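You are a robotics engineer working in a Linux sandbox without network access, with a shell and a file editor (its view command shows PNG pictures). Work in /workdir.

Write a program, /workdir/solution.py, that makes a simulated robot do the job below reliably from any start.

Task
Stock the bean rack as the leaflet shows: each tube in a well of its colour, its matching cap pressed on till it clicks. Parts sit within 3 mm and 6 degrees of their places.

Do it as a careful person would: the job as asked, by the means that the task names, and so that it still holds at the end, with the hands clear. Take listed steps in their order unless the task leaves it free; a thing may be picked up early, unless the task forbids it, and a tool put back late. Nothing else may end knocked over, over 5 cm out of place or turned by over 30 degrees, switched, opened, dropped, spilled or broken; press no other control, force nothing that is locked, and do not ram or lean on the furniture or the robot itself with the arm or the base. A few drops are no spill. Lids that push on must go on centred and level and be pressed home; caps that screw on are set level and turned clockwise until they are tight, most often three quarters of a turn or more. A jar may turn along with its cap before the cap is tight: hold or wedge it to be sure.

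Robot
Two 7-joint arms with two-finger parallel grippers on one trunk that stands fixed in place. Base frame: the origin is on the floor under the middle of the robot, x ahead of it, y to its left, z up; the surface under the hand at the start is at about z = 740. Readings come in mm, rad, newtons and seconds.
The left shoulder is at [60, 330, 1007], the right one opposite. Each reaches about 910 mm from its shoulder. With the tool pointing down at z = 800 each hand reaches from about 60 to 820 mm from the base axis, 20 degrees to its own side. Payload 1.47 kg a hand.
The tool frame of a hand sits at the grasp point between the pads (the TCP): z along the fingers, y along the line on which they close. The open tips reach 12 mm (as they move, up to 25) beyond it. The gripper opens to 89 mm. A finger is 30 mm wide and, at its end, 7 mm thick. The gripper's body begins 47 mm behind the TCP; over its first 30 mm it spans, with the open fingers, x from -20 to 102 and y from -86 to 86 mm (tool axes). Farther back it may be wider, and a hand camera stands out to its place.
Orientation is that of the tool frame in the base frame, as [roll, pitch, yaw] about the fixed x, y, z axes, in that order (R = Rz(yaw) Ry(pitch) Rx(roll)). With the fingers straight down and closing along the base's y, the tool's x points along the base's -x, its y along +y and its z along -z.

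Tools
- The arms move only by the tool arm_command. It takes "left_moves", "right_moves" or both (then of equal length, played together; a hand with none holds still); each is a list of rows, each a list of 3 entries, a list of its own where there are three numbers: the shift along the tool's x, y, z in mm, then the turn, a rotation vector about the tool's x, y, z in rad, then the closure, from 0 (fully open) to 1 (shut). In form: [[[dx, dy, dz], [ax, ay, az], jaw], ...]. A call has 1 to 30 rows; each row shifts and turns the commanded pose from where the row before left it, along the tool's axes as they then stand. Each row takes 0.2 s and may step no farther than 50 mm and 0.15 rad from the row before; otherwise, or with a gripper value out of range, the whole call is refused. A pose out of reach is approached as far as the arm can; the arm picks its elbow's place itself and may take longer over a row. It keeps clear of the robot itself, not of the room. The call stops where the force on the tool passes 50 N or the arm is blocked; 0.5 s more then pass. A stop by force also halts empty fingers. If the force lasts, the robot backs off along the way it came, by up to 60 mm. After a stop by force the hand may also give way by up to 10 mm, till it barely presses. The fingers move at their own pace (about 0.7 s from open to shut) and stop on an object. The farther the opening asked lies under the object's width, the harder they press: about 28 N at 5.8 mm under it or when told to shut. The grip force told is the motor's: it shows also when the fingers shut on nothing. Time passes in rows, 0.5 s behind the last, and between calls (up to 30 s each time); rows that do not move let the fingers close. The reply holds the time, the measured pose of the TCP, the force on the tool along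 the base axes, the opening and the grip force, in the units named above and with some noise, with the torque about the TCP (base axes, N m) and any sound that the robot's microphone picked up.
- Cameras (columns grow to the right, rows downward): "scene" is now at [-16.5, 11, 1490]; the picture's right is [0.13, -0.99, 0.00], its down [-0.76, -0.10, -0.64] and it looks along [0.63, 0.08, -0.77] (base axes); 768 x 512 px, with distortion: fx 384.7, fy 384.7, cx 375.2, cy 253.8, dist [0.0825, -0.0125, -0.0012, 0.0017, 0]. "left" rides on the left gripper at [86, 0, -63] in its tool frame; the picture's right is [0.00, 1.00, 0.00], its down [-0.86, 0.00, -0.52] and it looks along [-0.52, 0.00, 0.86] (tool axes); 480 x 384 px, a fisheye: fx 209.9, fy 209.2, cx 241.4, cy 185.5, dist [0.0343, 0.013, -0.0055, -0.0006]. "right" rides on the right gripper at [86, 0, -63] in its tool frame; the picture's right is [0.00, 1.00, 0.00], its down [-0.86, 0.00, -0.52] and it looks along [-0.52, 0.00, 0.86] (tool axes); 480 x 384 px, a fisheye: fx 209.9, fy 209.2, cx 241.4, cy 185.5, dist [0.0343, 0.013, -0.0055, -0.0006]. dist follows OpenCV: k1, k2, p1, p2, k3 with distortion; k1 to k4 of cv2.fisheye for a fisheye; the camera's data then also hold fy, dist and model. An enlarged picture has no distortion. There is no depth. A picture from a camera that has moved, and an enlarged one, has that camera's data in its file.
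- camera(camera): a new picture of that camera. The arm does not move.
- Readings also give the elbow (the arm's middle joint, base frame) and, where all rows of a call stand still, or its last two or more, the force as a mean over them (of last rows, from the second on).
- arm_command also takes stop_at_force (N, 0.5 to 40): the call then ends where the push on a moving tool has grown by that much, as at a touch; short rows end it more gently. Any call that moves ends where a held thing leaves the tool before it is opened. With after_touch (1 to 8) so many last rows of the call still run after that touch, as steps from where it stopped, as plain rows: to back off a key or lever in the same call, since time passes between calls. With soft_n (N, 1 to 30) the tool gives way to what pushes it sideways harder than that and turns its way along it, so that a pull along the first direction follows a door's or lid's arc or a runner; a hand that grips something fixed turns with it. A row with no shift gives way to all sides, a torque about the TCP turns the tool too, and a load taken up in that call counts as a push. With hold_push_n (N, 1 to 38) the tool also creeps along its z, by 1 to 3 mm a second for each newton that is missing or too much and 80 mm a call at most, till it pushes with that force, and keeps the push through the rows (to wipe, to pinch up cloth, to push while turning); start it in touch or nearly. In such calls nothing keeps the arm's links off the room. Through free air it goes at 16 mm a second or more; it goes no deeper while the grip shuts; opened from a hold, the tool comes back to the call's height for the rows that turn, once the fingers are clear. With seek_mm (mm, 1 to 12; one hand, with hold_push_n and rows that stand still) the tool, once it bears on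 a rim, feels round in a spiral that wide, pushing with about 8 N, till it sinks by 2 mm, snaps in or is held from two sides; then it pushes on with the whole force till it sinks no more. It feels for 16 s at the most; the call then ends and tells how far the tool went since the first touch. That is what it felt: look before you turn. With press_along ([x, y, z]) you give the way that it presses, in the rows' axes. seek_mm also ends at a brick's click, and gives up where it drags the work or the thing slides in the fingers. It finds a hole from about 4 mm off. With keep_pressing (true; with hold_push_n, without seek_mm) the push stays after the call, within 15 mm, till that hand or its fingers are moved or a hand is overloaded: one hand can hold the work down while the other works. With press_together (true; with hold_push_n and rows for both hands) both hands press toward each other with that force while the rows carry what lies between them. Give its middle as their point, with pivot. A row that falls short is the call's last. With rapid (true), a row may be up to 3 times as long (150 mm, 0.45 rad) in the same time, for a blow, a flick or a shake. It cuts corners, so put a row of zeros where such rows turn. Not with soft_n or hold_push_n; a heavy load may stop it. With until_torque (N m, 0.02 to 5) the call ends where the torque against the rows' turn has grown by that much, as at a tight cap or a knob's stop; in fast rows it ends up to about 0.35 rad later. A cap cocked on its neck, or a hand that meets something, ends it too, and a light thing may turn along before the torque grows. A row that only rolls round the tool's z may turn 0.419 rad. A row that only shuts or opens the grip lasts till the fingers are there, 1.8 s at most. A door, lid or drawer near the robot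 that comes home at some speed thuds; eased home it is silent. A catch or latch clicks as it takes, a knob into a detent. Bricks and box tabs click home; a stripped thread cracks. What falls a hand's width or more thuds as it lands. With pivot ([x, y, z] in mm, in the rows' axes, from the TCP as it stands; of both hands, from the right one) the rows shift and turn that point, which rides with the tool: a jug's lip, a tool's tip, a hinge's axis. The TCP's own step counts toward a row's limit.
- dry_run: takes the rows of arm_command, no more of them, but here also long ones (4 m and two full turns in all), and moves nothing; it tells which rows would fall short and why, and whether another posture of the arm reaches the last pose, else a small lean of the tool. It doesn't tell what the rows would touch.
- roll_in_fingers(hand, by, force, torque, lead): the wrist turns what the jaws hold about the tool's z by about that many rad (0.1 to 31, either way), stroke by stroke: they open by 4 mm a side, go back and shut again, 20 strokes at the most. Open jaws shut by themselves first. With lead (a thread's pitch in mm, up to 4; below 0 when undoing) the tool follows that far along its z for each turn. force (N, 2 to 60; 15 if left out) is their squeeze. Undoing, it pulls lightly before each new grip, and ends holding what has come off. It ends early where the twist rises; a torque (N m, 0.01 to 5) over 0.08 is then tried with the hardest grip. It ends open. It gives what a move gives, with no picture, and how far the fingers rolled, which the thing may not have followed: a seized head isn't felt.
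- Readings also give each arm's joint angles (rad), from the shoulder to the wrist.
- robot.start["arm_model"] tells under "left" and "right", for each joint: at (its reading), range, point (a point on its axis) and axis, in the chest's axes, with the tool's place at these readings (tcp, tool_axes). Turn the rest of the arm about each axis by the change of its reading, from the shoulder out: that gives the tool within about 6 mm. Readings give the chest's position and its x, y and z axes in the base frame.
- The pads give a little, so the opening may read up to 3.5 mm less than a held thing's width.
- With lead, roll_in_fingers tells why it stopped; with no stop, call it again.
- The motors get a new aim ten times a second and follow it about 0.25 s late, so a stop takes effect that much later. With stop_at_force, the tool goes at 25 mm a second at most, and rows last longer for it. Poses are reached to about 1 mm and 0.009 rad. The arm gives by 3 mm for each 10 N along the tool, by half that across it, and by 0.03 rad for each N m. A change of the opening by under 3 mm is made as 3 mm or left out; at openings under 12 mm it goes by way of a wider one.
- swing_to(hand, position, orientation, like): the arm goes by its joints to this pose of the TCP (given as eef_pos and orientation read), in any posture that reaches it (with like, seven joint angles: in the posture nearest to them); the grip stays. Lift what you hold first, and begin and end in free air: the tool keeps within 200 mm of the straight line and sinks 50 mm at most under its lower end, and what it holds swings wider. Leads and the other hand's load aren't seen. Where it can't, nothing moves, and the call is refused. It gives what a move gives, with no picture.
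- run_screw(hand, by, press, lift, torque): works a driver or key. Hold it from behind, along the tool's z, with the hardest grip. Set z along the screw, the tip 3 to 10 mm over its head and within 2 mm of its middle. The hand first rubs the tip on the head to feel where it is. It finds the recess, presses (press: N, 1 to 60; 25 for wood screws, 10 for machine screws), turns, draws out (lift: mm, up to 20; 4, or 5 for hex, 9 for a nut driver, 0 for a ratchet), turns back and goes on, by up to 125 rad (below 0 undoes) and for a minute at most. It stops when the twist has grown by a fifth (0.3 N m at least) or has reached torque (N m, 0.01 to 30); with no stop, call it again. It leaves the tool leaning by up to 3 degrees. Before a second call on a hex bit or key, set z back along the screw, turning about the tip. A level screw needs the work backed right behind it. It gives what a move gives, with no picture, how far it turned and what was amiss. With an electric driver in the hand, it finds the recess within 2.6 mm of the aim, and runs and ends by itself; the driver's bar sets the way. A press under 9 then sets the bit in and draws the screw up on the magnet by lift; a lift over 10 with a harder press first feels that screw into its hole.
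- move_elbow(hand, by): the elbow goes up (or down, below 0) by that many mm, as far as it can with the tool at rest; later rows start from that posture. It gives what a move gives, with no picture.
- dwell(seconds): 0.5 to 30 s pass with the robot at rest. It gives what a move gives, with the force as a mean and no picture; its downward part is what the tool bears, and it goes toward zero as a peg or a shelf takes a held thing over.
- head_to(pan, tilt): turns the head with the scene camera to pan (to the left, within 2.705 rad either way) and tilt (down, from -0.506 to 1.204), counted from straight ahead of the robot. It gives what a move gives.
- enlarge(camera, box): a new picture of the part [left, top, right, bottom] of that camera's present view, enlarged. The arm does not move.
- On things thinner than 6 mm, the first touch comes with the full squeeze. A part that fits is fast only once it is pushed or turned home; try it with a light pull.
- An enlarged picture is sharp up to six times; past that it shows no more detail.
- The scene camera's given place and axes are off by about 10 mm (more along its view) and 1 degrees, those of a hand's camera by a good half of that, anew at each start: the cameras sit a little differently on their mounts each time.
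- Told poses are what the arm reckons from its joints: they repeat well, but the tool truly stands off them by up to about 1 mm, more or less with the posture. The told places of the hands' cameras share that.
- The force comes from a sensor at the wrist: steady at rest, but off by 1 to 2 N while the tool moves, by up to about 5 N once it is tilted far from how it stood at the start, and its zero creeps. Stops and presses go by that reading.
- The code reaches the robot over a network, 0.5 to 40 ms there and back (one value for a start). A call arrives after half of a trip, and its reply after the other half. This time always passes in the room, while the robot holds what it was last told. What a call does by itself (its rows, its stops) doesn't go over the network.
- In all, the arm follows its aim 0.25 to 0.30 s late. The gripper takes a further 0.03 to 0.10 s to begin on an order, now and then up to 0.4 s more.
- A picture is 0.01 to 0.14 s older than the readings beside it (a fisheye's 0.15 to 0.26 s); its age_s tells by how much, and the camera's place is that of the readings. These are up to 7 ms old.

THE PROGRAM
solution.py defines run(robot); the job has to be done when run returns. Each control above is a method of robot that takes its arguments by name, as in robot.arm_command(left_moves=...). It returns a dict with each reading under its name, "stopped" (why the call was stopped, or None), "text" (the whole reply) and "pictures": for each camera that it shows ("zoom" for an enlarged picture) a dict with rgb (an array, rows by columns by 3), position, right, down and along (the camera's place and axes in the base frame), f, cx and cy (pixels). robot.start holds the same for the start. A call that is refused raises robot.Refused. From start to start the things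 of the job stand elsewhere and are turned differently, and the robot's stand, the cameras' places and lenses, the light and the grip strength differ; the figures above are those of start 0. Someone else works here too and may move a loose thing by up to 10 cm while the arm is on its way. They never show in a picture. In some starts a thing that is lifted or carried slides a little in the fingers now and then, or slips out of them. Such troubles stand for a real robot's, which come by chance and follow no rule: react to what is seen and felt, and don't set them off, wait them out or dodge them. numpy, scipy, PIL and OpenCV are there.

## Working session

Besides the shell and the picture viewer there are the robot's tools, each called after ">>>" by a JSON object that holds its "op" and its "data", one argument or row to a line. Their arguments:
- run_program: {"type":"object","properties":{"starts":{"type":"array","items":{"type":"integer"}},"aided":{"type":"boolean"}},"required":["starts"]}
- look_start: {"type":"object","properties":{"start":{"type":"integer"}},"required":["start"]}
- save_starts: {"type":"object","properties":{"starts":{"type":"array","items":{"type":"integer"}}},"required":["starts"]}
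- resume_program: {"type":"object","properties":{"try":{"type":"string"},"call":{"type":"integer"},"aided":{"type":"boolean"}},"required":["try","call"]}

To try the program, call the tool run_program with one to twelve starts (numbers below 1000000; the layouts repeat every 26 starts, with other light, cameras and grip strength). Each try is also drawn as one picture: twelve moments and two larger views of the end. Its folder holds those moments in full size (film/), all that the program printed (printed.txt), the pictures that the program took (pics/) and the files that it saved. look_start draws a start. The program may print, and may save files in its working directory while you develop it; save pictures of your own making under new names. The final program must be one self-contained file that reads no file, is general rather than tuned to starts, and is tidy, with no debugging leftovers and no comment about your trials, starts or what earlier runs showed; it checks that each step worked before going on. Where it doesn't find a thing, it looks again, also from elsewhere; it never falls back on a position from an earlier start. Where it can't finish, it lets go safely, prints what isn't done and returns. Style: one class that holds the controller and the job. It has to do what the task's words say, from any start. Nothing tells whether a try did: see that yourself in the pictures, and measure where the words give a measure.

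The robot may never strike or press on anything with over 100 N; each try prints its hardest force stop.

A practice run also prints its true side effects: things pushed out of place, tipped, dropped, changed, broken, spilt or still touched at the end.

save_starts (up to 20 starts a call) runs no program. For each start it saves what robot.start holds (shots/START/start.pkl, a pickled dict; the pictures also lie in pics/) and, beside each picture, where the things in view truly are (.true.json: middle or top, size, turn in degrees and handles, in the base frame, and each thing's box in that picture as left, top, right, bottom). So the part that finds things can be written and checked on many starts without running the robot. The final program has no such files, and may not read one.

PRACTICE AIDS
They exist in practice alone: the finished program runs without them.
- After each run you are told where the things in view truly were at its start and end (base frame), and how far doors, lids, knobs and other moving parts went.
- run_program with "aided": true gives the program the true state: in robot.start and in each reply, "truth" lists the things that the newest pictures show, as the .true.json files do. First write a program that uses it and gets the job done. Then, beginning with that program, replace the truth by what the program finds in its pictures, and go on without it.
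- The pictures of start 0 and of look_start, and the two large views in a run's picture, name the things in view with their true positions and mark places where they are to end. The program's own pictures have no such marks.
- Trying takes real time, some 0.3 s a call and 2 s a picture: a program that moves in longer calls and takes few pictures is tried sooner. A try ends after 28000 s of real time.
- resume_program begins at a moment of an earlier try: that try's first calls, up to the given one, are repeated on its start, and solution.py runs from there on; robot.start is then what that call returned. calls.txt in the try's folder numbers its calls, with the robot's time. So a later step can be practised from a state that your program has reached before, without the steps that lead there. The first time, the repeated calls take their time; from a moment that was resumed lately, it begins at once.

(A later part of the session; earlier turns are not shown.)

```bash
cd /workdir; ls; ls dev dev/src; cat dev/src/00_head.py dev/src/10_camera.py
```

```text
dev
pics
runs
shots
solution.py
start0
dev:
base.py
collect.py
collect2.py
collect3.py
geo.py
gripview.py
help.py
maps_test.py
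mont.py
o1.py
off.py
prof.py
src
t1.py
t2.py

dev/src:
00_head.py
10_camera.py
20_scene.py
30_parts.py
40_plan.py
"""Stock the bean rack as its leaflet shows.

The leaflet's order: the outer, then the inner tubes of the high row, their caps in the same order,
the tubes of the low row, their caps, the mister and last the funnel.

Lengths are in mm and poses in the base frame. A part is a body of revolution, placed by the middle
of its underside (base) and the unit vector towards its top (axis).
"""
from itertools import combinations, product
from types import SimpleNamespace as Record

import cv2
import numpy as np
from scipy.optimize import least_squares
from scipy.spatial.transform import Rotation

UP = np.array([0.0, 0.0, 1.0])
SIDE = {"left": 1, "right": -1}
COLOURS = ("red", "green", "blue")

# The furniture and the rack. The rack's x runs along it, its y towards the high row.
TABLE_Z = 740.0
BOARD_HEIGHT = 10.0
COLLAR_RADIUS, COLLAR_HEIGHT = 21.5, 10.0
WOOD_RGB = np.array([1.34, 1.0, 0.67])
WORK_AREA = np.array([[x, y, z] for x in (340, 950) for y in (-640, 700) for z in (TABLE_Z, TABLE_Z + 110)])
RACK_HALF = np.array([138.0, 56.0])
HIGH_TIER, LOW_TIER, WELL_DEPTH = 46.0, 28.0, 22.0
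WELLS = np.array([[54.0 * (i - 1.5), 28.0, HIGH_TIER] for i in range(4)]
                 + [[54.0 * (i - 2), -28.0, LOW_TIER] for i in range(5)])
RINGED_WELLS = (0, 1, 2, 3, 5, 6, 7)
RING_RADII = (17.0, 21.9)
STEPS = (("tube", (0, 3)), ("tube", (1, 2)), ("cap", (0, 3)), ("cap", (1, 2)),
         ("tube", (5, 6, 7)), ("cap", (5, 6, 7)), ("mister", (4,)), ("funnel", (8,)))

# The parts. solid: cylinders (from, to, radius) that enclose it; mark: the cylinder it is measured by;
# skin: cones (from, radius, to, radius, look, weight) that it is recognised by.
SHAPES = {
    "tube": Record(height=98.0, solid=[(0, 98, 15.3)], mark=(48.0, 66.0, 15.3),
                   skin=[(48, 15.3, 66, 15.3, "own", 1.0), (5, 11, 46, 11, "dark", 0.3),
                         (68, 11, 80, 11, "dark", 0.3), (90, 9, 98, 9, "dark", -0.3)]),
    "cap": Record(height=17.0, solid=[(0, 17, 18.0)], mark=(0.0, 16.6, 17.6),
                  skin=[(0, 17.6, 17, 17.6, "own", 1.0), (17, 17.6, 17, 0, "own", 1.0), (0, 0, 0, 17.6, "own", 1.0)]),
    "mister": Record(height=92.0, solid=[(0, 63, 15.2), (63, 80, 10.0), (80, 92, 6.5)], mark=(25.0, 47.0, 15.2),
                     skin=[(25, 15.2, 47, 15.2, "label", 1.0), (0, 15, 25, 15, "amber", 0.7),
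                           (47, 15, 57, 15, "amber", 0.7), (57, 15, 65, 9.5, "amber", 0.7), (0, 0, 0, 15, "amber", 0.7),
                           (66, 9.5, 80, 9.5, "black", 1.0), (81, 6.5, 92, 6.5, "black", 1.0),
                           (80, 9.5, 92, 0, "black", 0.5)]),
    "funnel": Record(height=46.0, solid=[(0, 24, 15.0), (24, 31, 20.0), (31, 46, 25.0)], mark=(46.0, 46.0, 22.5),
                     skin=[(46, 24, 46, 0, "grey", 1.0), (0, 15, 22, 15, "mirror", 0.8),
                           (22, 15, 38, 25, "mirror", 0.8), (38, 25, 46, 25, "mirror", 0.8)]),
}

# The hand, in its tool frame.
CAMERA_AT = np.array([86.0, 0.0, -63.0])
CAMERA_AXES = np.array([[0.0, -0.857, -0.515], [1.0, 0.0, 0.0], [0.0, -0.515, 0.857]])
CLEAR_SIGHT = np.array([-0.242, 0.0, 0.970])
FULL_OPENING = 88.8


def unit(vector):
    vector = np.asarray(vector, float)
    return vector / np.maximum(np.linalg.norm(vector, axis=-1, keepdims=True), 1e-9)


def turn(rotation_vector):
    return Rotation.from_rotvec(rotation_vector).as_matrix()


def angle_between(a, b):
    return np.arccos(np.clip(np.sum(unit(a) * unit(b), axis=-1), -1, 1))


def shortest_turn(a, b):
    """The rotation that takes direction a to direction b."""
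    return turn(unit(np.cross(a, b)) * angle_between(a, b))


def frame_along(axis):
    """Axes (columns) whose z is the given direction and whose y is level."""
    y = unit(np.cross(UP, axis) + [0.0, 1e-7, 0.0])
    return np.stack([np.cross(y, axis), y, axis], axis=-1)


def circle(count, start=0.0, span=2 * np.pi):
    """Unit vectors in the xy plane, spread evenly over an arc."""
    angles = start + span * (np.arange(count) + 0.5) / count
    return np.column_stack([np.cos(angles), np.sin(angles), np.zeros(count)])


def sample(image, pixels):
    """Bilinear values of an image at pixels of any shape (..., 2); NaN outside it."""
    flat = np.nan_to_num(pixels, nan=-9).reshape(-1, 2).clip(-9, 3e4).astype(np.float32)
    grid = np.pad(flat, ((0, -len(flat) % 1024), (0, 0))).reshape(-1, 1024, 2)
    values = cv2.remap(image, grid, None, cv2.INTER_LINEAR, borderValue=(np.nan,) * 4)
    return values.reshape(-1, *image.shape[2:])[:len(flat)].reshape(*pixels.shape[:-1], *image.shape[2:])


class BeanRackStocker:
    """Sees, plans and moves. A failed action raises RuntimeError, and its step is then tried afresh."""

    def __init__(self, robot):
        self.robot = robot
        self.reading = dict(robot.start)
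        self.random = np.random.default_rng(1)
        self.lenses = dict(robot.start["pictures"])
        self.mount = {camera: np.zeros(6) for camera in ("scene", *SIDE)}
        self.gains = {}
        self.opening = {hand: FULL_OPENING for hand in SIDE}
        self.aim = {hand: self.pose(hand) for hand in SIDE}
        self.held = {hand: None for hand in SIDE}
        self.parked = set()
        self.rack = None
        self.leaflet = None
        self.boards = []
        self.collars = []
        self.bare_table = None
        self.loose = []
        self.stocked = {}

    def call(self, control, **arguments):
        reply = getattr(self.robot, control)(**arguments)
        self.reading.update(reply)
        return reply

    def pose(self, hand):
        axes = Rotation.from_euler("xyz", self.reading[hand + "_orientation"]).as_matrix()
        return np.array(self.reading[hand + "_eef_pos"]), axes

    # ------------------------------------------------------------------ pictures

    def told_camera(self, camera):
        if camera in SIDE:
            position, axes = self.pose(camera)
            return position + axes @ CAMERA_AT, axes @ CAMERA_AXES
        lens = self.lenses[camera]
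        return lens["position"], np.column_stack([lens["right"], lens["down"], lens["along"]])

    def true_camera(self, camera, told):
        """A camera's place and axes, with the error of its mount taken out."""
        position, axes = told
        return position + axes @ self.mount[camera][:3], axes @ turn(self.mount[camera][3:])

    def lens_box(self, camera, low, high):
        """The box of the distorted picture whose enlargement covers these undistorted directions."""
        lens = self.lenses[camera]
        grid = np.stack(np.meshgrid(*np.linspace(low, high, 7).T), axis=-1).reshape(-1, 2)
        matrix = np.array([[lens["f"], 0, lens["cx"]], [0, lens["fy"], lens["cy"]], [0, 0, 1]])
        if lens["model"] == "fisheye":
            pixels = cv2.fisheye.distortPoints(grid[None], matrix, lens["dist"])
        else:
            rays = np.column_stack([grid, np.ones(len(grid))])
            pixels = cv2.projectPoints(rays, np.zeros(3), np.zeros(3), matrix, lens["dist"])[0]
        u, v = np.moveaxis(pixels.reshape(7, 7, 2), 2, 0)
        size = np.array(lens["rgb"].shape[1::-1])
        first = np.clip([u[:, 0].max() - 2, v[0].max() - 2], 0, size - 12)
        last = np.clip([u[:, -1].min() + 2, v[-1].min() + 2], first + 12, size)
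        return [float(edge) for edge in (*first, *last)]

    def look(self, camera, points, tiles=(1, 1)):
        """An undistorted view that shows the points, pieced together from enlarged pictures."""
        position, axes = self.true_camera(camera, self.told_camera(camera))
        seen = (points - position) @ axes
        directions = np.clip(seen[:, :2] / np.maximum(seen[:, 2:], 1.0), [-1.3, -1.1], [1.3, 1.1])
        low, high = directions.min(axis=0), directions.max(axis=0)
        step = (high - low) / tiles
        pictures = []
        for index in np.ndindex(*tiles):
            box = self.lens_box(camera, low + step * index, low + step * index + step)
            pictures.append(self.call("enlarge", camera=camera, box=box)["pictures"]["zoom"])
        picture = pictures[0] if len(pictures) == 1 else self.stitch(pictures, low, high)
        return self.make_view(camera, picture)

    @staticmethod
    def stitch(pictures, low, high):
        """Blend enlarged pictures of one camera, which share their axes, into one."""
        f = np.median([picture["f"] for picture in pictures])
        size = tuple(int(extent) + 2 for extent in (high - low) * f)
        centre = -low * f
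        total, weights = np.zeros((*size[::-1], 3), np.float32), np.zeros(size[::-1], np.float32)
        for picture in pictures:
            scale = f / picture["f"]
            shift = centre - scale * np.array([picture["cx"], picture["cy"]])
            warp = np.column_stack([np.eye(2) * scale, shift])
            rows, columns = (np.minimum(np.arange(n), np.arange(n)[::-1]) for n in picture["rgb"].shape[:2])
            weight = cv2.warpAffine(np.minimum.outer(rows, columns).astype(np.float32), warp, size)
            total += weight[..., None] * cv2.warpAffine(picture["rgb"], warp, size, borderMode=cv2.BORDER_REPLICATE)
            weights += weight
        rgb = np.where(weights[..., None] > 0, total / np.maximum(weights, 1e-6)[..., None], np.nan)
        return dict(pictures[-1], rgb=rgb, f=f, cx=centre[0], cy=centre[1])

    def make_view(self, camera, picture):
        """A view balanced in colour and brightness on the table's wood, as this camera first saw it."""
        rgb = picture["rgb"].astype(np.float32)
        if camera not in self.gains:
            pixels = rgb[::4, ::4].reshape(-1, 3)
            warmth = (pixels[:, 0] - pixels[:, 2]) / (pixels[:, 0] + pixels[:, 2] + 1)
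            wood = pixels[(np.abs(warmth - 0.34) < 0.14) & (pixels[:, 1] > 0.62 * pixels[:, 0])]
            self.gains[camera] = 130 * WOOD_RGB / np.median(wood, axis=0)
        told = picture["position"], np.column_stack([picture["right"], picture["down"], picture["along"]])
        return Record(camera=camera, told=told, f=picture["f"], centre=np.array([picture["cx"], picture["cy"]]),
                      rgb=(rgb * self.gains[camera]).astype(np.float32), maps={})

    def eye(self, view):
        return self.true_camera(view.camera, view.told)[0]

    def project(self, view, points):
        position, axes = self.true_camera(view.camera, view.told)
        seen = (points - position) @ axes
        return seen[..., :2] / np.maximum(seen[..., 2:], 1e-3) * view.f + view.centre

    def rays(self, view, pixels):
        axes = self.true_camera(view.camera, view.told)[1]
        flat = (np.asarray(pixels, float) - view.centre) / view.f
        return unit(np.concatenate([flat, np.ones_like(flat[..., :1])], axis=-1) @ axes.T)

    def at_height(self, view, pixels, z):
        eye, rays = self.eye(view), self.rays(view, pixels)
        return eye + rays * (z - eye[2]) / np.minimum(rays[..., 2:], -1e-3)

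    def pixels_per_mm(self, view, point):
        position, axes = self.true_camera(view.camera, view.told)
        return view.f / max((point - position) @ axes[:, 2], 20.0)

    def cue(self, view, look):
        """How much each pixel has a certain look, from -1 to 1."""
        if look not in view.maps:
            view.maps[look] = np.clip(self.raw_cue(view, look), -1, 1).astype(np.float32)
        return view.maps[look]

    def raw_cue(self, view, look):
        red, green, blue = cv2.split(cv2.GaussianBlur(view.rgb, (0, 0), 0.6))
        light = (red + green + blue) / 3
        warmth = (red - blue) / (red + blue + 8)
        if look == "red":
            return ((red - green - np.abs(green - blue)) / (red + 25) - 0.34) / 0.2
        if look == "green":
            return ((green - np.maximum(red, blue)) / (green + 20) - 0.03) / 0.2
        if look == "blue":
            return ((blue - np.maximum(red, green)) / (blue + 20) - 0.13) / 0.2
        if look == "ring":
            return np.max([self.cue(view, colour) for colour in COLOURS], axis=0)
        if look == "amber":
            return np.minimum((warmth - 0.5) / 0.1, -self.cue(view, "red"))
        if look == "board":
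            return np.minimum((green / (red + 1) - 0.805) / 0.03, (warmth - 0.17) / 0.04)
        if look == "grey":
            return np.minimum((0.19 - warmth) / 0.08, -self.cue(view, "ring"))
        if look == "shade":
            return -np.log((light + 10) / 110) / 2
        if look == "label":
            return np.minimum((0.25 - warmth) / 0.08, np.minimum((light - 70) / 25, -self.cue(view, "ring")))
        if look == "black":
            return np.minimum((0.25 - warmth) / 0.1, (85 - light) / 25)
        size = int(45 * self.pixels_per_mm(view, self.at_height(view, np.array(light.shape[::-1]) / 2, TABLE_Z))) | 1
        around = cv2.morphologyEx(cv2.blur(np.nan_to_num(light), (5, 5)), cv2.MORPH_CLOSE, np.ones((size, size)))
        return (0.68 - light / (around + 1)) / 0.15

    def covered(self, view, bodies):
        """The mask of pixels that show any of the convex bodies, each given by its corners."""
        mask = np.zeros(view.rgb.shape[:2], np.uint8)
        position, axes = self.true_camera(view.camera, view.told)
        for corners in bodies:
            corners = corners[(corners - position) @ axes[:, 2] > 15]
            if len(corners) > 2:
                cv2.fillConvexPoly(mask, cv2.convexHull(self.project(view, corners).round().astype(np.int32)), 1)
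        return mask > 0

    # ------------------------------------------------------------------ fitting outlines to edges

    def trace(self, view, outline, reach):
        """Seek the edge beside each outline point, up to reach mm away.

        Returns the normal of the plane through the eye and the edge, the point's distance to that
        plane and whether an edge was there."""
        points, tangents, outwards, look = outline
        normals = unit(np.cross(points - self.eye(view), tangents))
        normals *= np.sign(np.sum(normals * outwards, axis=1, keepdims=True))
        step = max(0.5 / self.pixels_per_mm(view, points.mean(axis=0)), reach / 40)
        offsets = np.arange(-round(reach / step) - 5, round(reach / step) + 6) * step
        pixels = self.project(view, points[:, None] + normals[:, None] * offsets[:, None])
        profile = sample(self.cue(view, look), pixels)
        drop = np.nan_to_num(profile[:, :-8] - profile[:, 8:])
        rows, peak = np.arange(len(points))[:, None], np.argmax(drop * (1 - 0.3 * (offsets[4:-4] / reach) ** 2), axis=1)
        found = (drop[rows[:, 0], peak] > (0.08 if look == "shade" else 0.6)) & (peak > 0) & (peak < drop.shape[1] - 1)
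        window = peak[:, None] + np.arange(9)
        colours = np.nan_to_num(sample(view.rgb, pixels[rows, window]))
        slope = np.einsum("nkc,nc->nk", np.diff(colours, axis=1), colours[:, -1] - colours[:, 0])
        slope = np.maximum(slope - 0.25 * slope.max(axis=1, keepdims=True), 0) + 1e-9
        return normals, np.sum(slope * (offsets[window[:, 1:]] - step / 2), axis=1) / slope.sum(axis=1), found

    def fit(self, views, outline_of, origin, axes, slack, reaches):
        """Move a body's frame till its outline lies on the edges in the views.

        outline_of(origin, axes, eye) gives the outline; slack is the expected error of the first guess
        (three shifts, three turns). Also returns, for each view, the share of the outline on an edge."""
        first_origin, first_axes, shares = origin, axes, []
        for reach in reaches:
            traces = []
            for view in views:
                outline = outline_of(origin, axes, self.eye(view))
                traces.append((outline[0], *self.trace(view, outline, reach)))
            points, normals, misses, found = (np.concatenate(column) for column in zip(*traces))
            jacobian = np.hstack([normals, np.cross(points - origin, normals)])
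            moved = np.concatenate([origin - first_origin, Rotation.from_matrix(axes @ first_axes.T).as_rotvec()])
            stiffness, change = 1 / np.square(slack), np.zeros(6)
            for scale in (reach, reach / 2, reach / 4, reach / 4):
                weights = found / (1 + ((misses - jacobian @ change) / scale) ** 2) ** 2 / (0.3 + scale) ** 2
                change = np.linalg.solve((jacobian.T * weights) @ jacobian + np.diag(stiffness),
                                         (jacobian.T * weights) @ misses - stiffness * moved)
            origin, axes = origin + change[:3], turn(change[3:]) @ axes
            on_edge = found & (np.abs(misses - jacobian @ change) < 0.6 * reach)
            shares = [part.mean() for part in np.split(on_edge, np.cumsum([len(t[0]) for t in traces])[:-1])]
        return origin, axes, shares
```

```bash
cd /workdir; cat dev/src/20_scene.py dev/src/30_parts.py dev/src/40_plan.py
```

```text
    # ------------------------------------------------------------------ the rack, the leaflet and the table

    def on_rack(self, points):
        return self.rack.origin + np.asarray(points) @ self.rack.axes.T

    @staticmethod
    def ring_outline(origin, axes, _eye):
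        radial = np.tile(circle(32), (2 * len(RINGED_WELLS), 1))
        centres = np.repeat(WELLS[list(RINGED_WELLS)], 64, axis=0)
        radii = np.tile(np.repeat(RING_RADII, 32), len(RINGED_WELLS))[:, None]
        outwards = radial * np.sign(radii - np.mean(RING_RADII))
        return origin + (centres + radii * radial) @ axes.T, np.cross(UP, radial) @ axes.T, outwards @ axes.T, "ring"

    def ring_match(self, view, origins, yaws):
        """How well the pattern of rings, at each origin and yaw, matches the colours in a view."""
        scale = self.pixels_per_mm(view, origins.mean(axis=0))
        colourful = cv2.GaussianBlur((self.cue(view, "ring") > 0).astype(np.float32), (0, 0), 2 * scale)
        spots = WELLS[list(RINGED_WELLS), None] + np.vstack([circle(10) * np.mean(RING_RADII), circle(2) * 3])
        points = origins[:, None, None] + np.einsum("nij,wkj->nwki", turn(np.outer(yaws, UP)), spots)
        values = np.nan_to_num(sample(colourful, self.project(view, points)))
        return np.sqrt(np.maximum(values[..., :10].mean(axis=2) - values[..., 10:].mean(axis=2), 0)).mean(axis=1)

    def best_ring_pose(self, view, origins, yaws):
        """Climb from the best of the given rack poses to the best match near them."""
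        for spread in (6.0, 4.0, 2.5, 1.5, 0.0):
            match = self.ring_match(view, origins, yaws)
            best = np.repeat(np.argsort(-match)[:20], 40)
            noise = self.random.normal(size=(len(best), 3)) * spread
            origins, yaws = origins[best] + noise * [1, 1, 0], yaws[best] + noise[:, 2] / 70
        return origins[0], turn(UP * yaws[0])

    def find_rack(self, view):
        """Seek the rack anywhere in a view; its rings' colours are read the first time."""
        _, _, stats, centres = cv2.connectedComponentsWithStats((self.cue(view, "ring") > 0).astype(np.uint8))
        spots = self.at_height(view, centres[1:][stats[1:, cv2.CC_STAT_AREA] > 40], TABLE_Z + HIGH_TIER)
        yaws = np.arange(0, 2 * np.pi, 0.06)
        wells = np.einsum("nij,wj->wni", turn(np.outer(yaws, UP)), WELLS[list(RINGED_WELLS)] * [1, 1, 0] + UP * HIGH_TIER)
        origins = (spots[:, None, None] - wells).reshape(-1, 3)
        if not len(origins):
            raise RuntimeError("no rack in view")
        origin, axes = self.best_ring_pose(view, origins, np.resize(yaws, len(origins)))
        origin, axes, shares = self.fit([view], self.ring_outline, origin, axes, [5, 5, 0.1, 1e-4, 1e-4, 0.1], (3, 2))
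        if shares[0] < 0.25:
            raise RuntimeError("no rack in view")
        colours = self.rack.colours if self.rack else {}
        self.rack = Record(origin=origin, axes=axes, colours=colours)
        for well in set(RINGED_WELLS) - set(colours):
            pixels = self.project(view, self.on_rack(WELLS[well] + circle(40) * np.mean(RING_RADII)))
            colours[well] = max(COLOURS, key=lambda colour: np.sum(sample(self.cue(view, colour), pixels) > 0))

    def rings_seen(self, view):
        """The middles of the rings in the told frame of the view's camera, or None if they do not show."""
        yaw = np.arctan2(self.rack.axes[1, 0], self.rack.axes[0, 0])
        noise = self.random.normal(size=(1500, 3))
        origin, axes = self.best_ring_pose(view, self.rack.origin + noise * [18, 18, 0], yaw + noise[:, 2] * 0.04)
        slack = [15, 15, 15, 0.03, 0.03, 0.05]
        origin, axes, shares = self.fit([view], self.ring_outline, origin, axes, slack, (5, 3, 2, 1.2, 1.0))
        if shares[0] < 0.45:
            return None
        position, camera_axes = self.true_camera(view.camera, view.told)
        return (origin + WELLS[list(RINGED_WELLS)] @ axes.T - position) @ camera_axes

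    def calibrate(self, views):
        """Find the rack's pose and the mounts' errors that make all these views of the rack agree."""
        sightings = [(view, rings) for view in views if (rings := self.rings_seen(view)) is not None]
        cameras = sorted({view.camera for view, _ in sightings})
        expected = np.array([6.0, 6.0, 8.0, 0.012, 0.012, 0.012])

        def misfit(values):
            self.rack.origin, self.rack.axes = np.append(values[:2], TABLE_Z), turn(UP * values[2])
            self.mount.update(zip(cameras, values[3:].reshape(-1, 6) * expected))
            terms = [values[3:] * 0.7]
            for view, rings in sightings:
                position, axes = self.true_camera(view.camera, view.told)
                terms.append((position + rings @ axes.T - self.on_rack(WELLS[list(RINGED_WELLS)])).ravel())
            return np.concatenate(terms)

        yaw = np.arctan2(self.rack.axes[1, 0], self.rack.axes[0, 0])
        guess = np.concatenate([self.rack.origin[:2], [yaw], *(self.mount[camera] / expected for camera in cameras)])
        misses = misfit(least_squares(misfit, guess, loss="soft_l1", x_scale="jac").x)[6 * len(cameras):]
        if len(sightings) < len(views) - 1 or np.sqrt(np.mean(misses ** 2)) > 1.2:
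            raise RuntimeError("the views of the rack do not agree")
        return np.sqrt(np.mean(misses ** 2))

    def find_leaflet(self, view):
        """The leaflet is the pale four-sided sheet that stands on the table."""
        pale = ((self.cue(view, "grey") > 0) & (view.rgb.mean(axis=2) > 125)).astype(np.uint8)
        contours, _ = cv2.findContours(cv2.morphologyEx(pale, cv2.MORPH_CLOSE, np.ones((5, 5))),
                                       cv2.RETR_EXTERNAL, cv2.CHAIN_APPROX_SIMPLE)
        for contour in sorted(contours, key=cv2.contourArea, reverse=True)[:5]:
            hull = cv2.convexHull(contour).astype(np.float32)
            if len(hull) < 4:
                continue
            quad = cv2.approxPolyN(hull, 4).reshape(4, 2)
            quad = quad[np.argsort(quad[:, 1])]
            top, foot = (pair[np.argsort(pair[:, 0])] for pair in (quad[:2], quad[2:]))
            foot = self.at_height(view, foot, TABLE_Z + 2)
            along, width = unit(foot[1] - foot[0]), np.linalg.norm(foot[1] - foot[0])
            rays, eye = self.rays(view, top), self.eye(view)
            sheets = []
            for lean in np.radians(np.arange(0, 40, 0.5)):
                normal = turn(-along * lean) @ np.cross(along, UP)
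                corners = eye + rays * ((foot[0] - eye) @ normal / (rays @ normal))[:, None]
                sheets.append((abs(np.linalg.norm(corners[1] - corners[0]) - width), normal, corners))
            miss, normal, corners = min(sheets, key=lambda sheet: sheet[0])
            filled = cv2.contourArea(contour) / cv2.contourArea(cv2.convexHull(quad))
            if miss < 15 and filled > 0.75 and 250 < width < 600 and foot[:, 0].min() > WORK_AREA[0, 0]:
                self.leaflet = Record(corners=np.vstack([foot, corners]), along=along, normal=normal)
                return
        raise RuntimeError("no leaflet in view")

    def plan_view(self, view, image, z):
        """An image of the view as it would look from above at height z: 2 mm a pixel, x down the rows."""
        x, y = np.meshgrid(np.arange(0, 1200, 2.0), np.arange(-1000, 1000, 2.0), indexing="ij")
        return sample(image, self.project(view, np.stack([x, y, np.full_like(x, z)], axis=-1)))

    @staticmethod
    def from_plan(cells):
        return np.asarray(cells, float)[..., ::-1] * 2 + [0, -1000]

    def map_boards(self, views):
        """Find the two boards that the parts came on, and the wooden collars on them."""
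        top = TABLE_Z + BOARD_HEIGHT
        votes = np.nansum([self.plan_view(view, self.cue(view, "board"), top) for view in views], axis=0)
        mask = cv2.morphologyEx((votes > 0).astype(np.uint8), cv2.MORPH_OPEN, np.ones((5, 5)))
        contours, _ = cv2.findContours(cv2.morphologyEx(mask, cv2.MORPH_CLOSE, np.ones((9, 9))),
                                       cv2.RETR_EXTERNAL, cv2.CHAIN_APPROX_SIMPLE)
        self.boards, inside = [], np.zeros_like(mask)
        for contour in contours:
            box = cv2.boxPoints(cv2.minAreaRect(contour))
            if cv2.contourArea(contour) > 4000 and cv2.contourArea(box) < 20000:
                self.boards.append(self.from_plan(box))
                cv2.fillConvexPoly(inside, box.astype(np.int32), 1)
        radius = 2 * np.hypot(*np.mgrid[-14:15, -14:15])
        rim, beside = np.abs(radius - 19) < 1.3, (np.abs(radius - 14.5) < 1.3) | (np.abs(radius - 23.5) < 1.3)
        kernel = (beside / beside.sum() - rim / rim.sum()).astype(np.float32)
        response = 0
        for view in views:
            shade = self.plan_view(view, self.cue(view, "shade"), top + COLLAR_HEIGHT)
            shade = np.nan_to_num(shade - cv2.blur(np.nan_to_num(shade), (15, 15)))
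            response = response + cv2.filter2D(np.clip(shade, -0.08, 0.08), -1, kernel) / len(views)
        peaks = (response == cv2.dilate(response, np.ones((17, 17)))) & (response > 0.02) & (inside > 0)
        self.collars = list(self.from_plan(np.argwhere(peaks)[:, ::-1]))
        return response, peaks

    def map_bare_table(self, view):
        """For each spot of the plan, how far the table's wood lies bare around it."""
        red, green, blue = cv2.split(cv2.GaussianBlur(self.plan_view(view, view.rgb, TABLE_Z), (0, 0), 1.5))
        wood = (np.abs(green / red - 0.745) < 0.07) & (np.abs(blue / red - 0.5) < 0.11) & (green > 62)
        self.bare_table = 2 * cv2.distanceTransform(np.pad(wood, 1).astype(np.uint8), cv2.DIST_L2, 5)[1:-1, 1:-1]

    # ------------------------------------------------------------------ the parts

    @staticmethod
    def posed(part, base, axis):
        return Record(kind=part.kind, colour=part.colour, base=np.array(base, float), axis=unit(axis))

    @staticmethod
    def name(part):
        return f"{part.colour} {part.kind}" if part.colour else part.kind

    @staticmethod
    def mark_middle(part):
        return part.base + part.axis * np.mean(SHAPES[part.kind].mark[:2])

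    @staticmethod
    def hull_points(part, margin=0.0):
        rim = circle(12) @ frame_along(part.axis).T
        return np.vstack([part.base + part.axis * height + rim * (radius + margin)
                          for start, end, radius in SHAPES[part.kind].solid for height in (start - margin, end + margin)])

    @staticmethod
    def lowest_z(kind, bases, axes):
        slant = np.sqrt(np.maximum(1 - axes[..., 2] ** 2, 0))
        return bases[..., 2] + np.min([axes[..., 2] * height - slant * radius
                                       for start, end, radius in SHAPES[kind].solid for height in (start, end)], axis=0)

    @staticmethod
    def mark_outline(part, middle, axis, eye):
        """The edges of a part's mark that an eye sees: points, tangents, outward directions and its look."""
        start, end, radius = SHAPES[part.kind].mark
        half, height = (end - start) / 2, (eye - middle) @ axis
        towards = eye - middle - axis * height
        frame = np.column_stack([unit(towards), np.cross(axis, unit(towards)), axis])
        limit = np.arccos(min(radius / max(np.linalg.norm(towards), 1e-6), 1.0))
        near, far = circle(24, -0.92 * limit, 1.84 * limit), circle(24, limit, 2 * (np.pi - limit))
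        sides = np.repeat(circle(2, -2 * limit, 4 * limit), 8, axis=0)
        pieces = [(sides * radius + np.outer(np.tile(np.linspace(-0.8, 0.8, 8), 2), UP * half), np.tile(UP, (16, 1)), sides)]
        if part.kind == "funnel":
            pieces = [(circle(64) * radius * (1 if height > 0.2 * np.linalg.norm(towards) else 1e3),
                       np.cross(UP, circle(64)), circle(64))]
        else:
            for end_sign in (-1, 1):
                faces_eye = part.kind == "cap" and height * end_sign > half
                arc = far if faces_eye else near
                outwards = arc if faces_eye else np.tile(UP * end_sign, (len(arc), 1))
                pieces.append((arc * radius + UP * half * end_sign, np.cross(UP, arc), outwards))
        points, tangents, outwards = (np.vstack(column) @ frame.T for column in zip(*pieces))
        return middle + points, tangents, outwards, part.colour or {"mister": "label", "funnel": "shade"}[part.kind]

    def measure(self, part, views, slack, reaches):
        """Refine a part's pose on its edges; also gives the share of its outline found in each view."""
        middle, axes, shares = self.fit(
            views, lambda origin, frame, eye: self.mark_outline(part, origin, frame[:, 2], eye),
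            self.mark_middle(part), frame_along(part.axis), slack, reaches)
        return self.posed(part, middle - axes[:, 2] * np.mean(SHAPES[part.kind].mark[:2]), axes[:, 2]), shares

    @staticmethod
    def skin_points(kind):
        """Patches of a part's surface, by look: their places, normals, areas and weights in its own frame."""
        patches = {}
        for start, first, end, last, look, weight in SHAPES[kind].skin:
            length = np.hypot(end - start, last - first)
            count = int(np.ceil(length / (12 if look == "dark" else 6.5)))
            for row in range(count):
                share = (row + 0.5) / count
                radius = first + share * (last - first)
                rim = circle(int(np.clip(radius, 5, 18)), row)
                normals = (rim * (end - start) + UP * (first - last)) / length
                area = np.full(len(rim), 2 * np.pi * radius / len(rim) * length / count)
                places = rim * radius + UP * (start + share * (end - start))
                patches.setdefault(look, []).append(np.column_stack([places, normals, area * weight]))
        return {look: np.vstack(rows) for look, rows in patches.items()}

    def evidence(self, part, skin, bases, axes, views):
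        """For each pose and view, the area that looks as the part would, less the area that does not,
        and the most that this could be."""
        frames = frame_along(axes).transpose(0, 2, 1)
        score, most = np.zeros((2, len(bases), len(views)))
        for look, patches in skin.items():
            points, normals = bases[:, None] + patches[:, :3] @ frames, patches[:, 3:6] @ frames
            for index, view in enumerate(views):
                sight = unit(self.eye(view) - points)
                facing = np.maximum(np.einsum("npi,npi->np", sight, normals), 0)
                weights = facing * patches[:, 6]
                if look == "mirror":
                    weights = weights * (2 * facing * normals[..., 2] - sight[..., 2] > 0.15)
                cue = self.free_cue(view, {"own": part.colour, "mirror": "grey"}.get(look, look))
                values = sample(cue, self.project(view, points))
                score[:, index] += np.nansum(values * weights, axis=1)
                most[:, index] += np.sum(np.abs(weights) * np.isfinite(values), axis=1)
        return score, most

    def free_cue(self, view, look):
        """A cue, slightly blurred, that says nothing where the known things of that look are."""
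        if ("free", look) not in view.maps:
            cue = self.cue(view, look).copy()
            known = [self.hull_points(part, 2.0) for part in self.stocked.values()
                     if part.kind == "cap" and part.colour == look or look not in COLOURS]
            if look in COLOURS:
                band = np.vstack([circle(12) * 17 + UP * height for height in SHAPES["tube"].mark[:2]])
                known += [part.base + band for part in self.stocked.values() if (part.kind, part.colour) == ("tube", look)]
                known += [self.on_rack(WELLS[well] + circle(16) * 24)
                          for well, colour in self.rack.colours.items() if colour == look]
            elif look != "amber":
                known += [self.leaflet.corners, self.rack_corners()]
            mask = self.covered(view, known)
            cue[mask] = np.minimum(cue[mask], -0.15)
            view.maps["free", look] = cv2.GaussianBlur(cue, (0, 0), 1.0)
        return view.maps["free", look]

    def rack_corners(self):
        return self.on_rack([[*(RACK_HALF + 2) * signs, z] for signs in product((-1, 1), repeat=2) for z in (0, HIGH_TIER)])

    def sightings(self, views, look):
        """Places over the table where blobs of one look in two views meet."""
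        blobs = []
        for view in views:
            mask = cv2.morphologyEx((self.free_cue(view, look) > 0).astype(np.uint8), cv2.MORPH_OPEN, np.ones((2, 2)))
            _, _, stats, centres = cv2.connectedComponentsWithStats(mask)
            scales = np.array([self.pixels_per_mm(view, spot) for spot in self.at_height(view, centres, TABLE_Z + 30)])
            areas = stats[:, cv2.CC_STAT_AREA] / scales ** 2
            blobs.append((self.eye(view), self.rays(view, centres[(areas > 35) & (areas < 5000)])))
        places = []
        for (eye_a, rays_a), (eye_b, rays_b) in combinations(blobs, 2):
            for ray_a, ray_b in product(rays_a, rays_b):
                ranges = np.linalg.lstsq(np.column_stack([ray_a, -ray_b]), eye_b - eye_a, rcond=None)[0]
                near_a, near_b = eye_a + ray_a * ranges[0], eye_b + ray_b * ranges[1]
                place = (near_a + near_b) / 2
                if (np.linalg.norm(near_a - near_b) < 16 and TABLE_Z - 5 < place[2] < TABLE_Z + 140
                        and self.convex_distance(place, self.leaflet_planes()) > 5
                        and all(np.linalg.norm(place - other) > 14 for other in places)):
                    places.append(place)
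        return places

    def best_pose(self, part, place, views):
        """Let a swarm of poses around a place climb to the one that the views support best."""
        skin, middle, count = self.skin_points(part.kind), np.mean(SHAPES[part.kind].mark[:2]), 120

        def worth(middles, axes):
            bases = middles - axes * middle
            sunk = np.maximum(TABLE_Z - 2 - self.lowest_z(part.kind, bases, axes), 0)
            return self.evidence(part, skin, bases, axes, views)[0].sum(axis=1) - 40 * sunk

        axes = unit(self.random.normal(size=(count, 3)) + 0.4 * UP)
        axes[:15] = UP
        axes[15:55, 2] = 0
        middles, axes = place + self.random.normal(size=(count, 3)) * 3, unit(axes)
        middles[:15, 2] += np.linspace(-8, 16, 15)
        middles[:, 2] += np.maximum(TABLE_Z - self.lowest_z(part.kind, middles - axes * middle, axes), 0)
        scores = worth(middles, axes)
        for spread in np.geomspace(6, 0.8, 16):
            new_middles = middles + self.random.normal(size=middles.shape) * spread * self.random.random((len(axes), 1))
            new_axes = unit(axes + self.random.normal(size=axes.shape) * spread / 25 * self.random.random((len(axes), 1)))
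            new_scores = worth(new_middles, new_axes)
            better = new_scores > scores
            middles[better], axes[better], scores[better] = new_middles[better], new_axes[better], new_scores[better]
            order = np.argsort(-scores)
            order = np.concatenate([order[:len(order) * 3 // 4], order[:len(order) // 6]])
            middles, axes, scores = middles[order], axes[order], scores[order]
        return self.posed(part, middles[0] - axes[0] * middle, axes[0])

    def find_parts(self, views):
        """All loose parts that at least two of the views show."""
        found = []
        for look, kinds in [(colour, ("tube", "cap")) for colour in COLOURS] + [("label", ("mister",)), ("grey", ("funnel",))]:
            for place, kind in product(self.sightings(views, look), kinds):
                part = self.best_pose(Record(kind=kind, colour=look if look in COLOURS else None), place, views)
                if kind == "cap" and part.axis[2] < 0:
                    part = self.posed(part, part.base + part.axis * SHAPES[kind].height, -part.axis)
                part, shares = self.measure(part, views, [3, 3, 3, 0.12, 0.12, 0.12], (3, 2, 2))
                score, most = (row[0] for row in self.evidence(part, self.skin_points(kind), part.base[None], part.axis[None], views))
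                part.score, part.shares, part.match = score.sum(), np.array(shares), score / np.maximum(most, 100)
                found.append(part)
        return found

    @staticmethod
    def convex_distance(points, planes):
        """A lower bound of the distance to a convex body given by its planes (normal, offset)."""
        return np.max(points @ planes[:, :3].T - planes[:, 3], axis=-1)

    def leaflet_planes(self):
        """The leaflet with the stand behind it."""
        corners, along, normal = self.leaflet.corners, self.leaflet.along, self.leaflet.normal
        normals = np.array([normal, along, -along, UP, unit(-normal * [1, 1, 0])])
        return np.column_stack([normals, np.max(corners @ normals.T, axis=0) + [0, 0, 0, 0, 30]])
```

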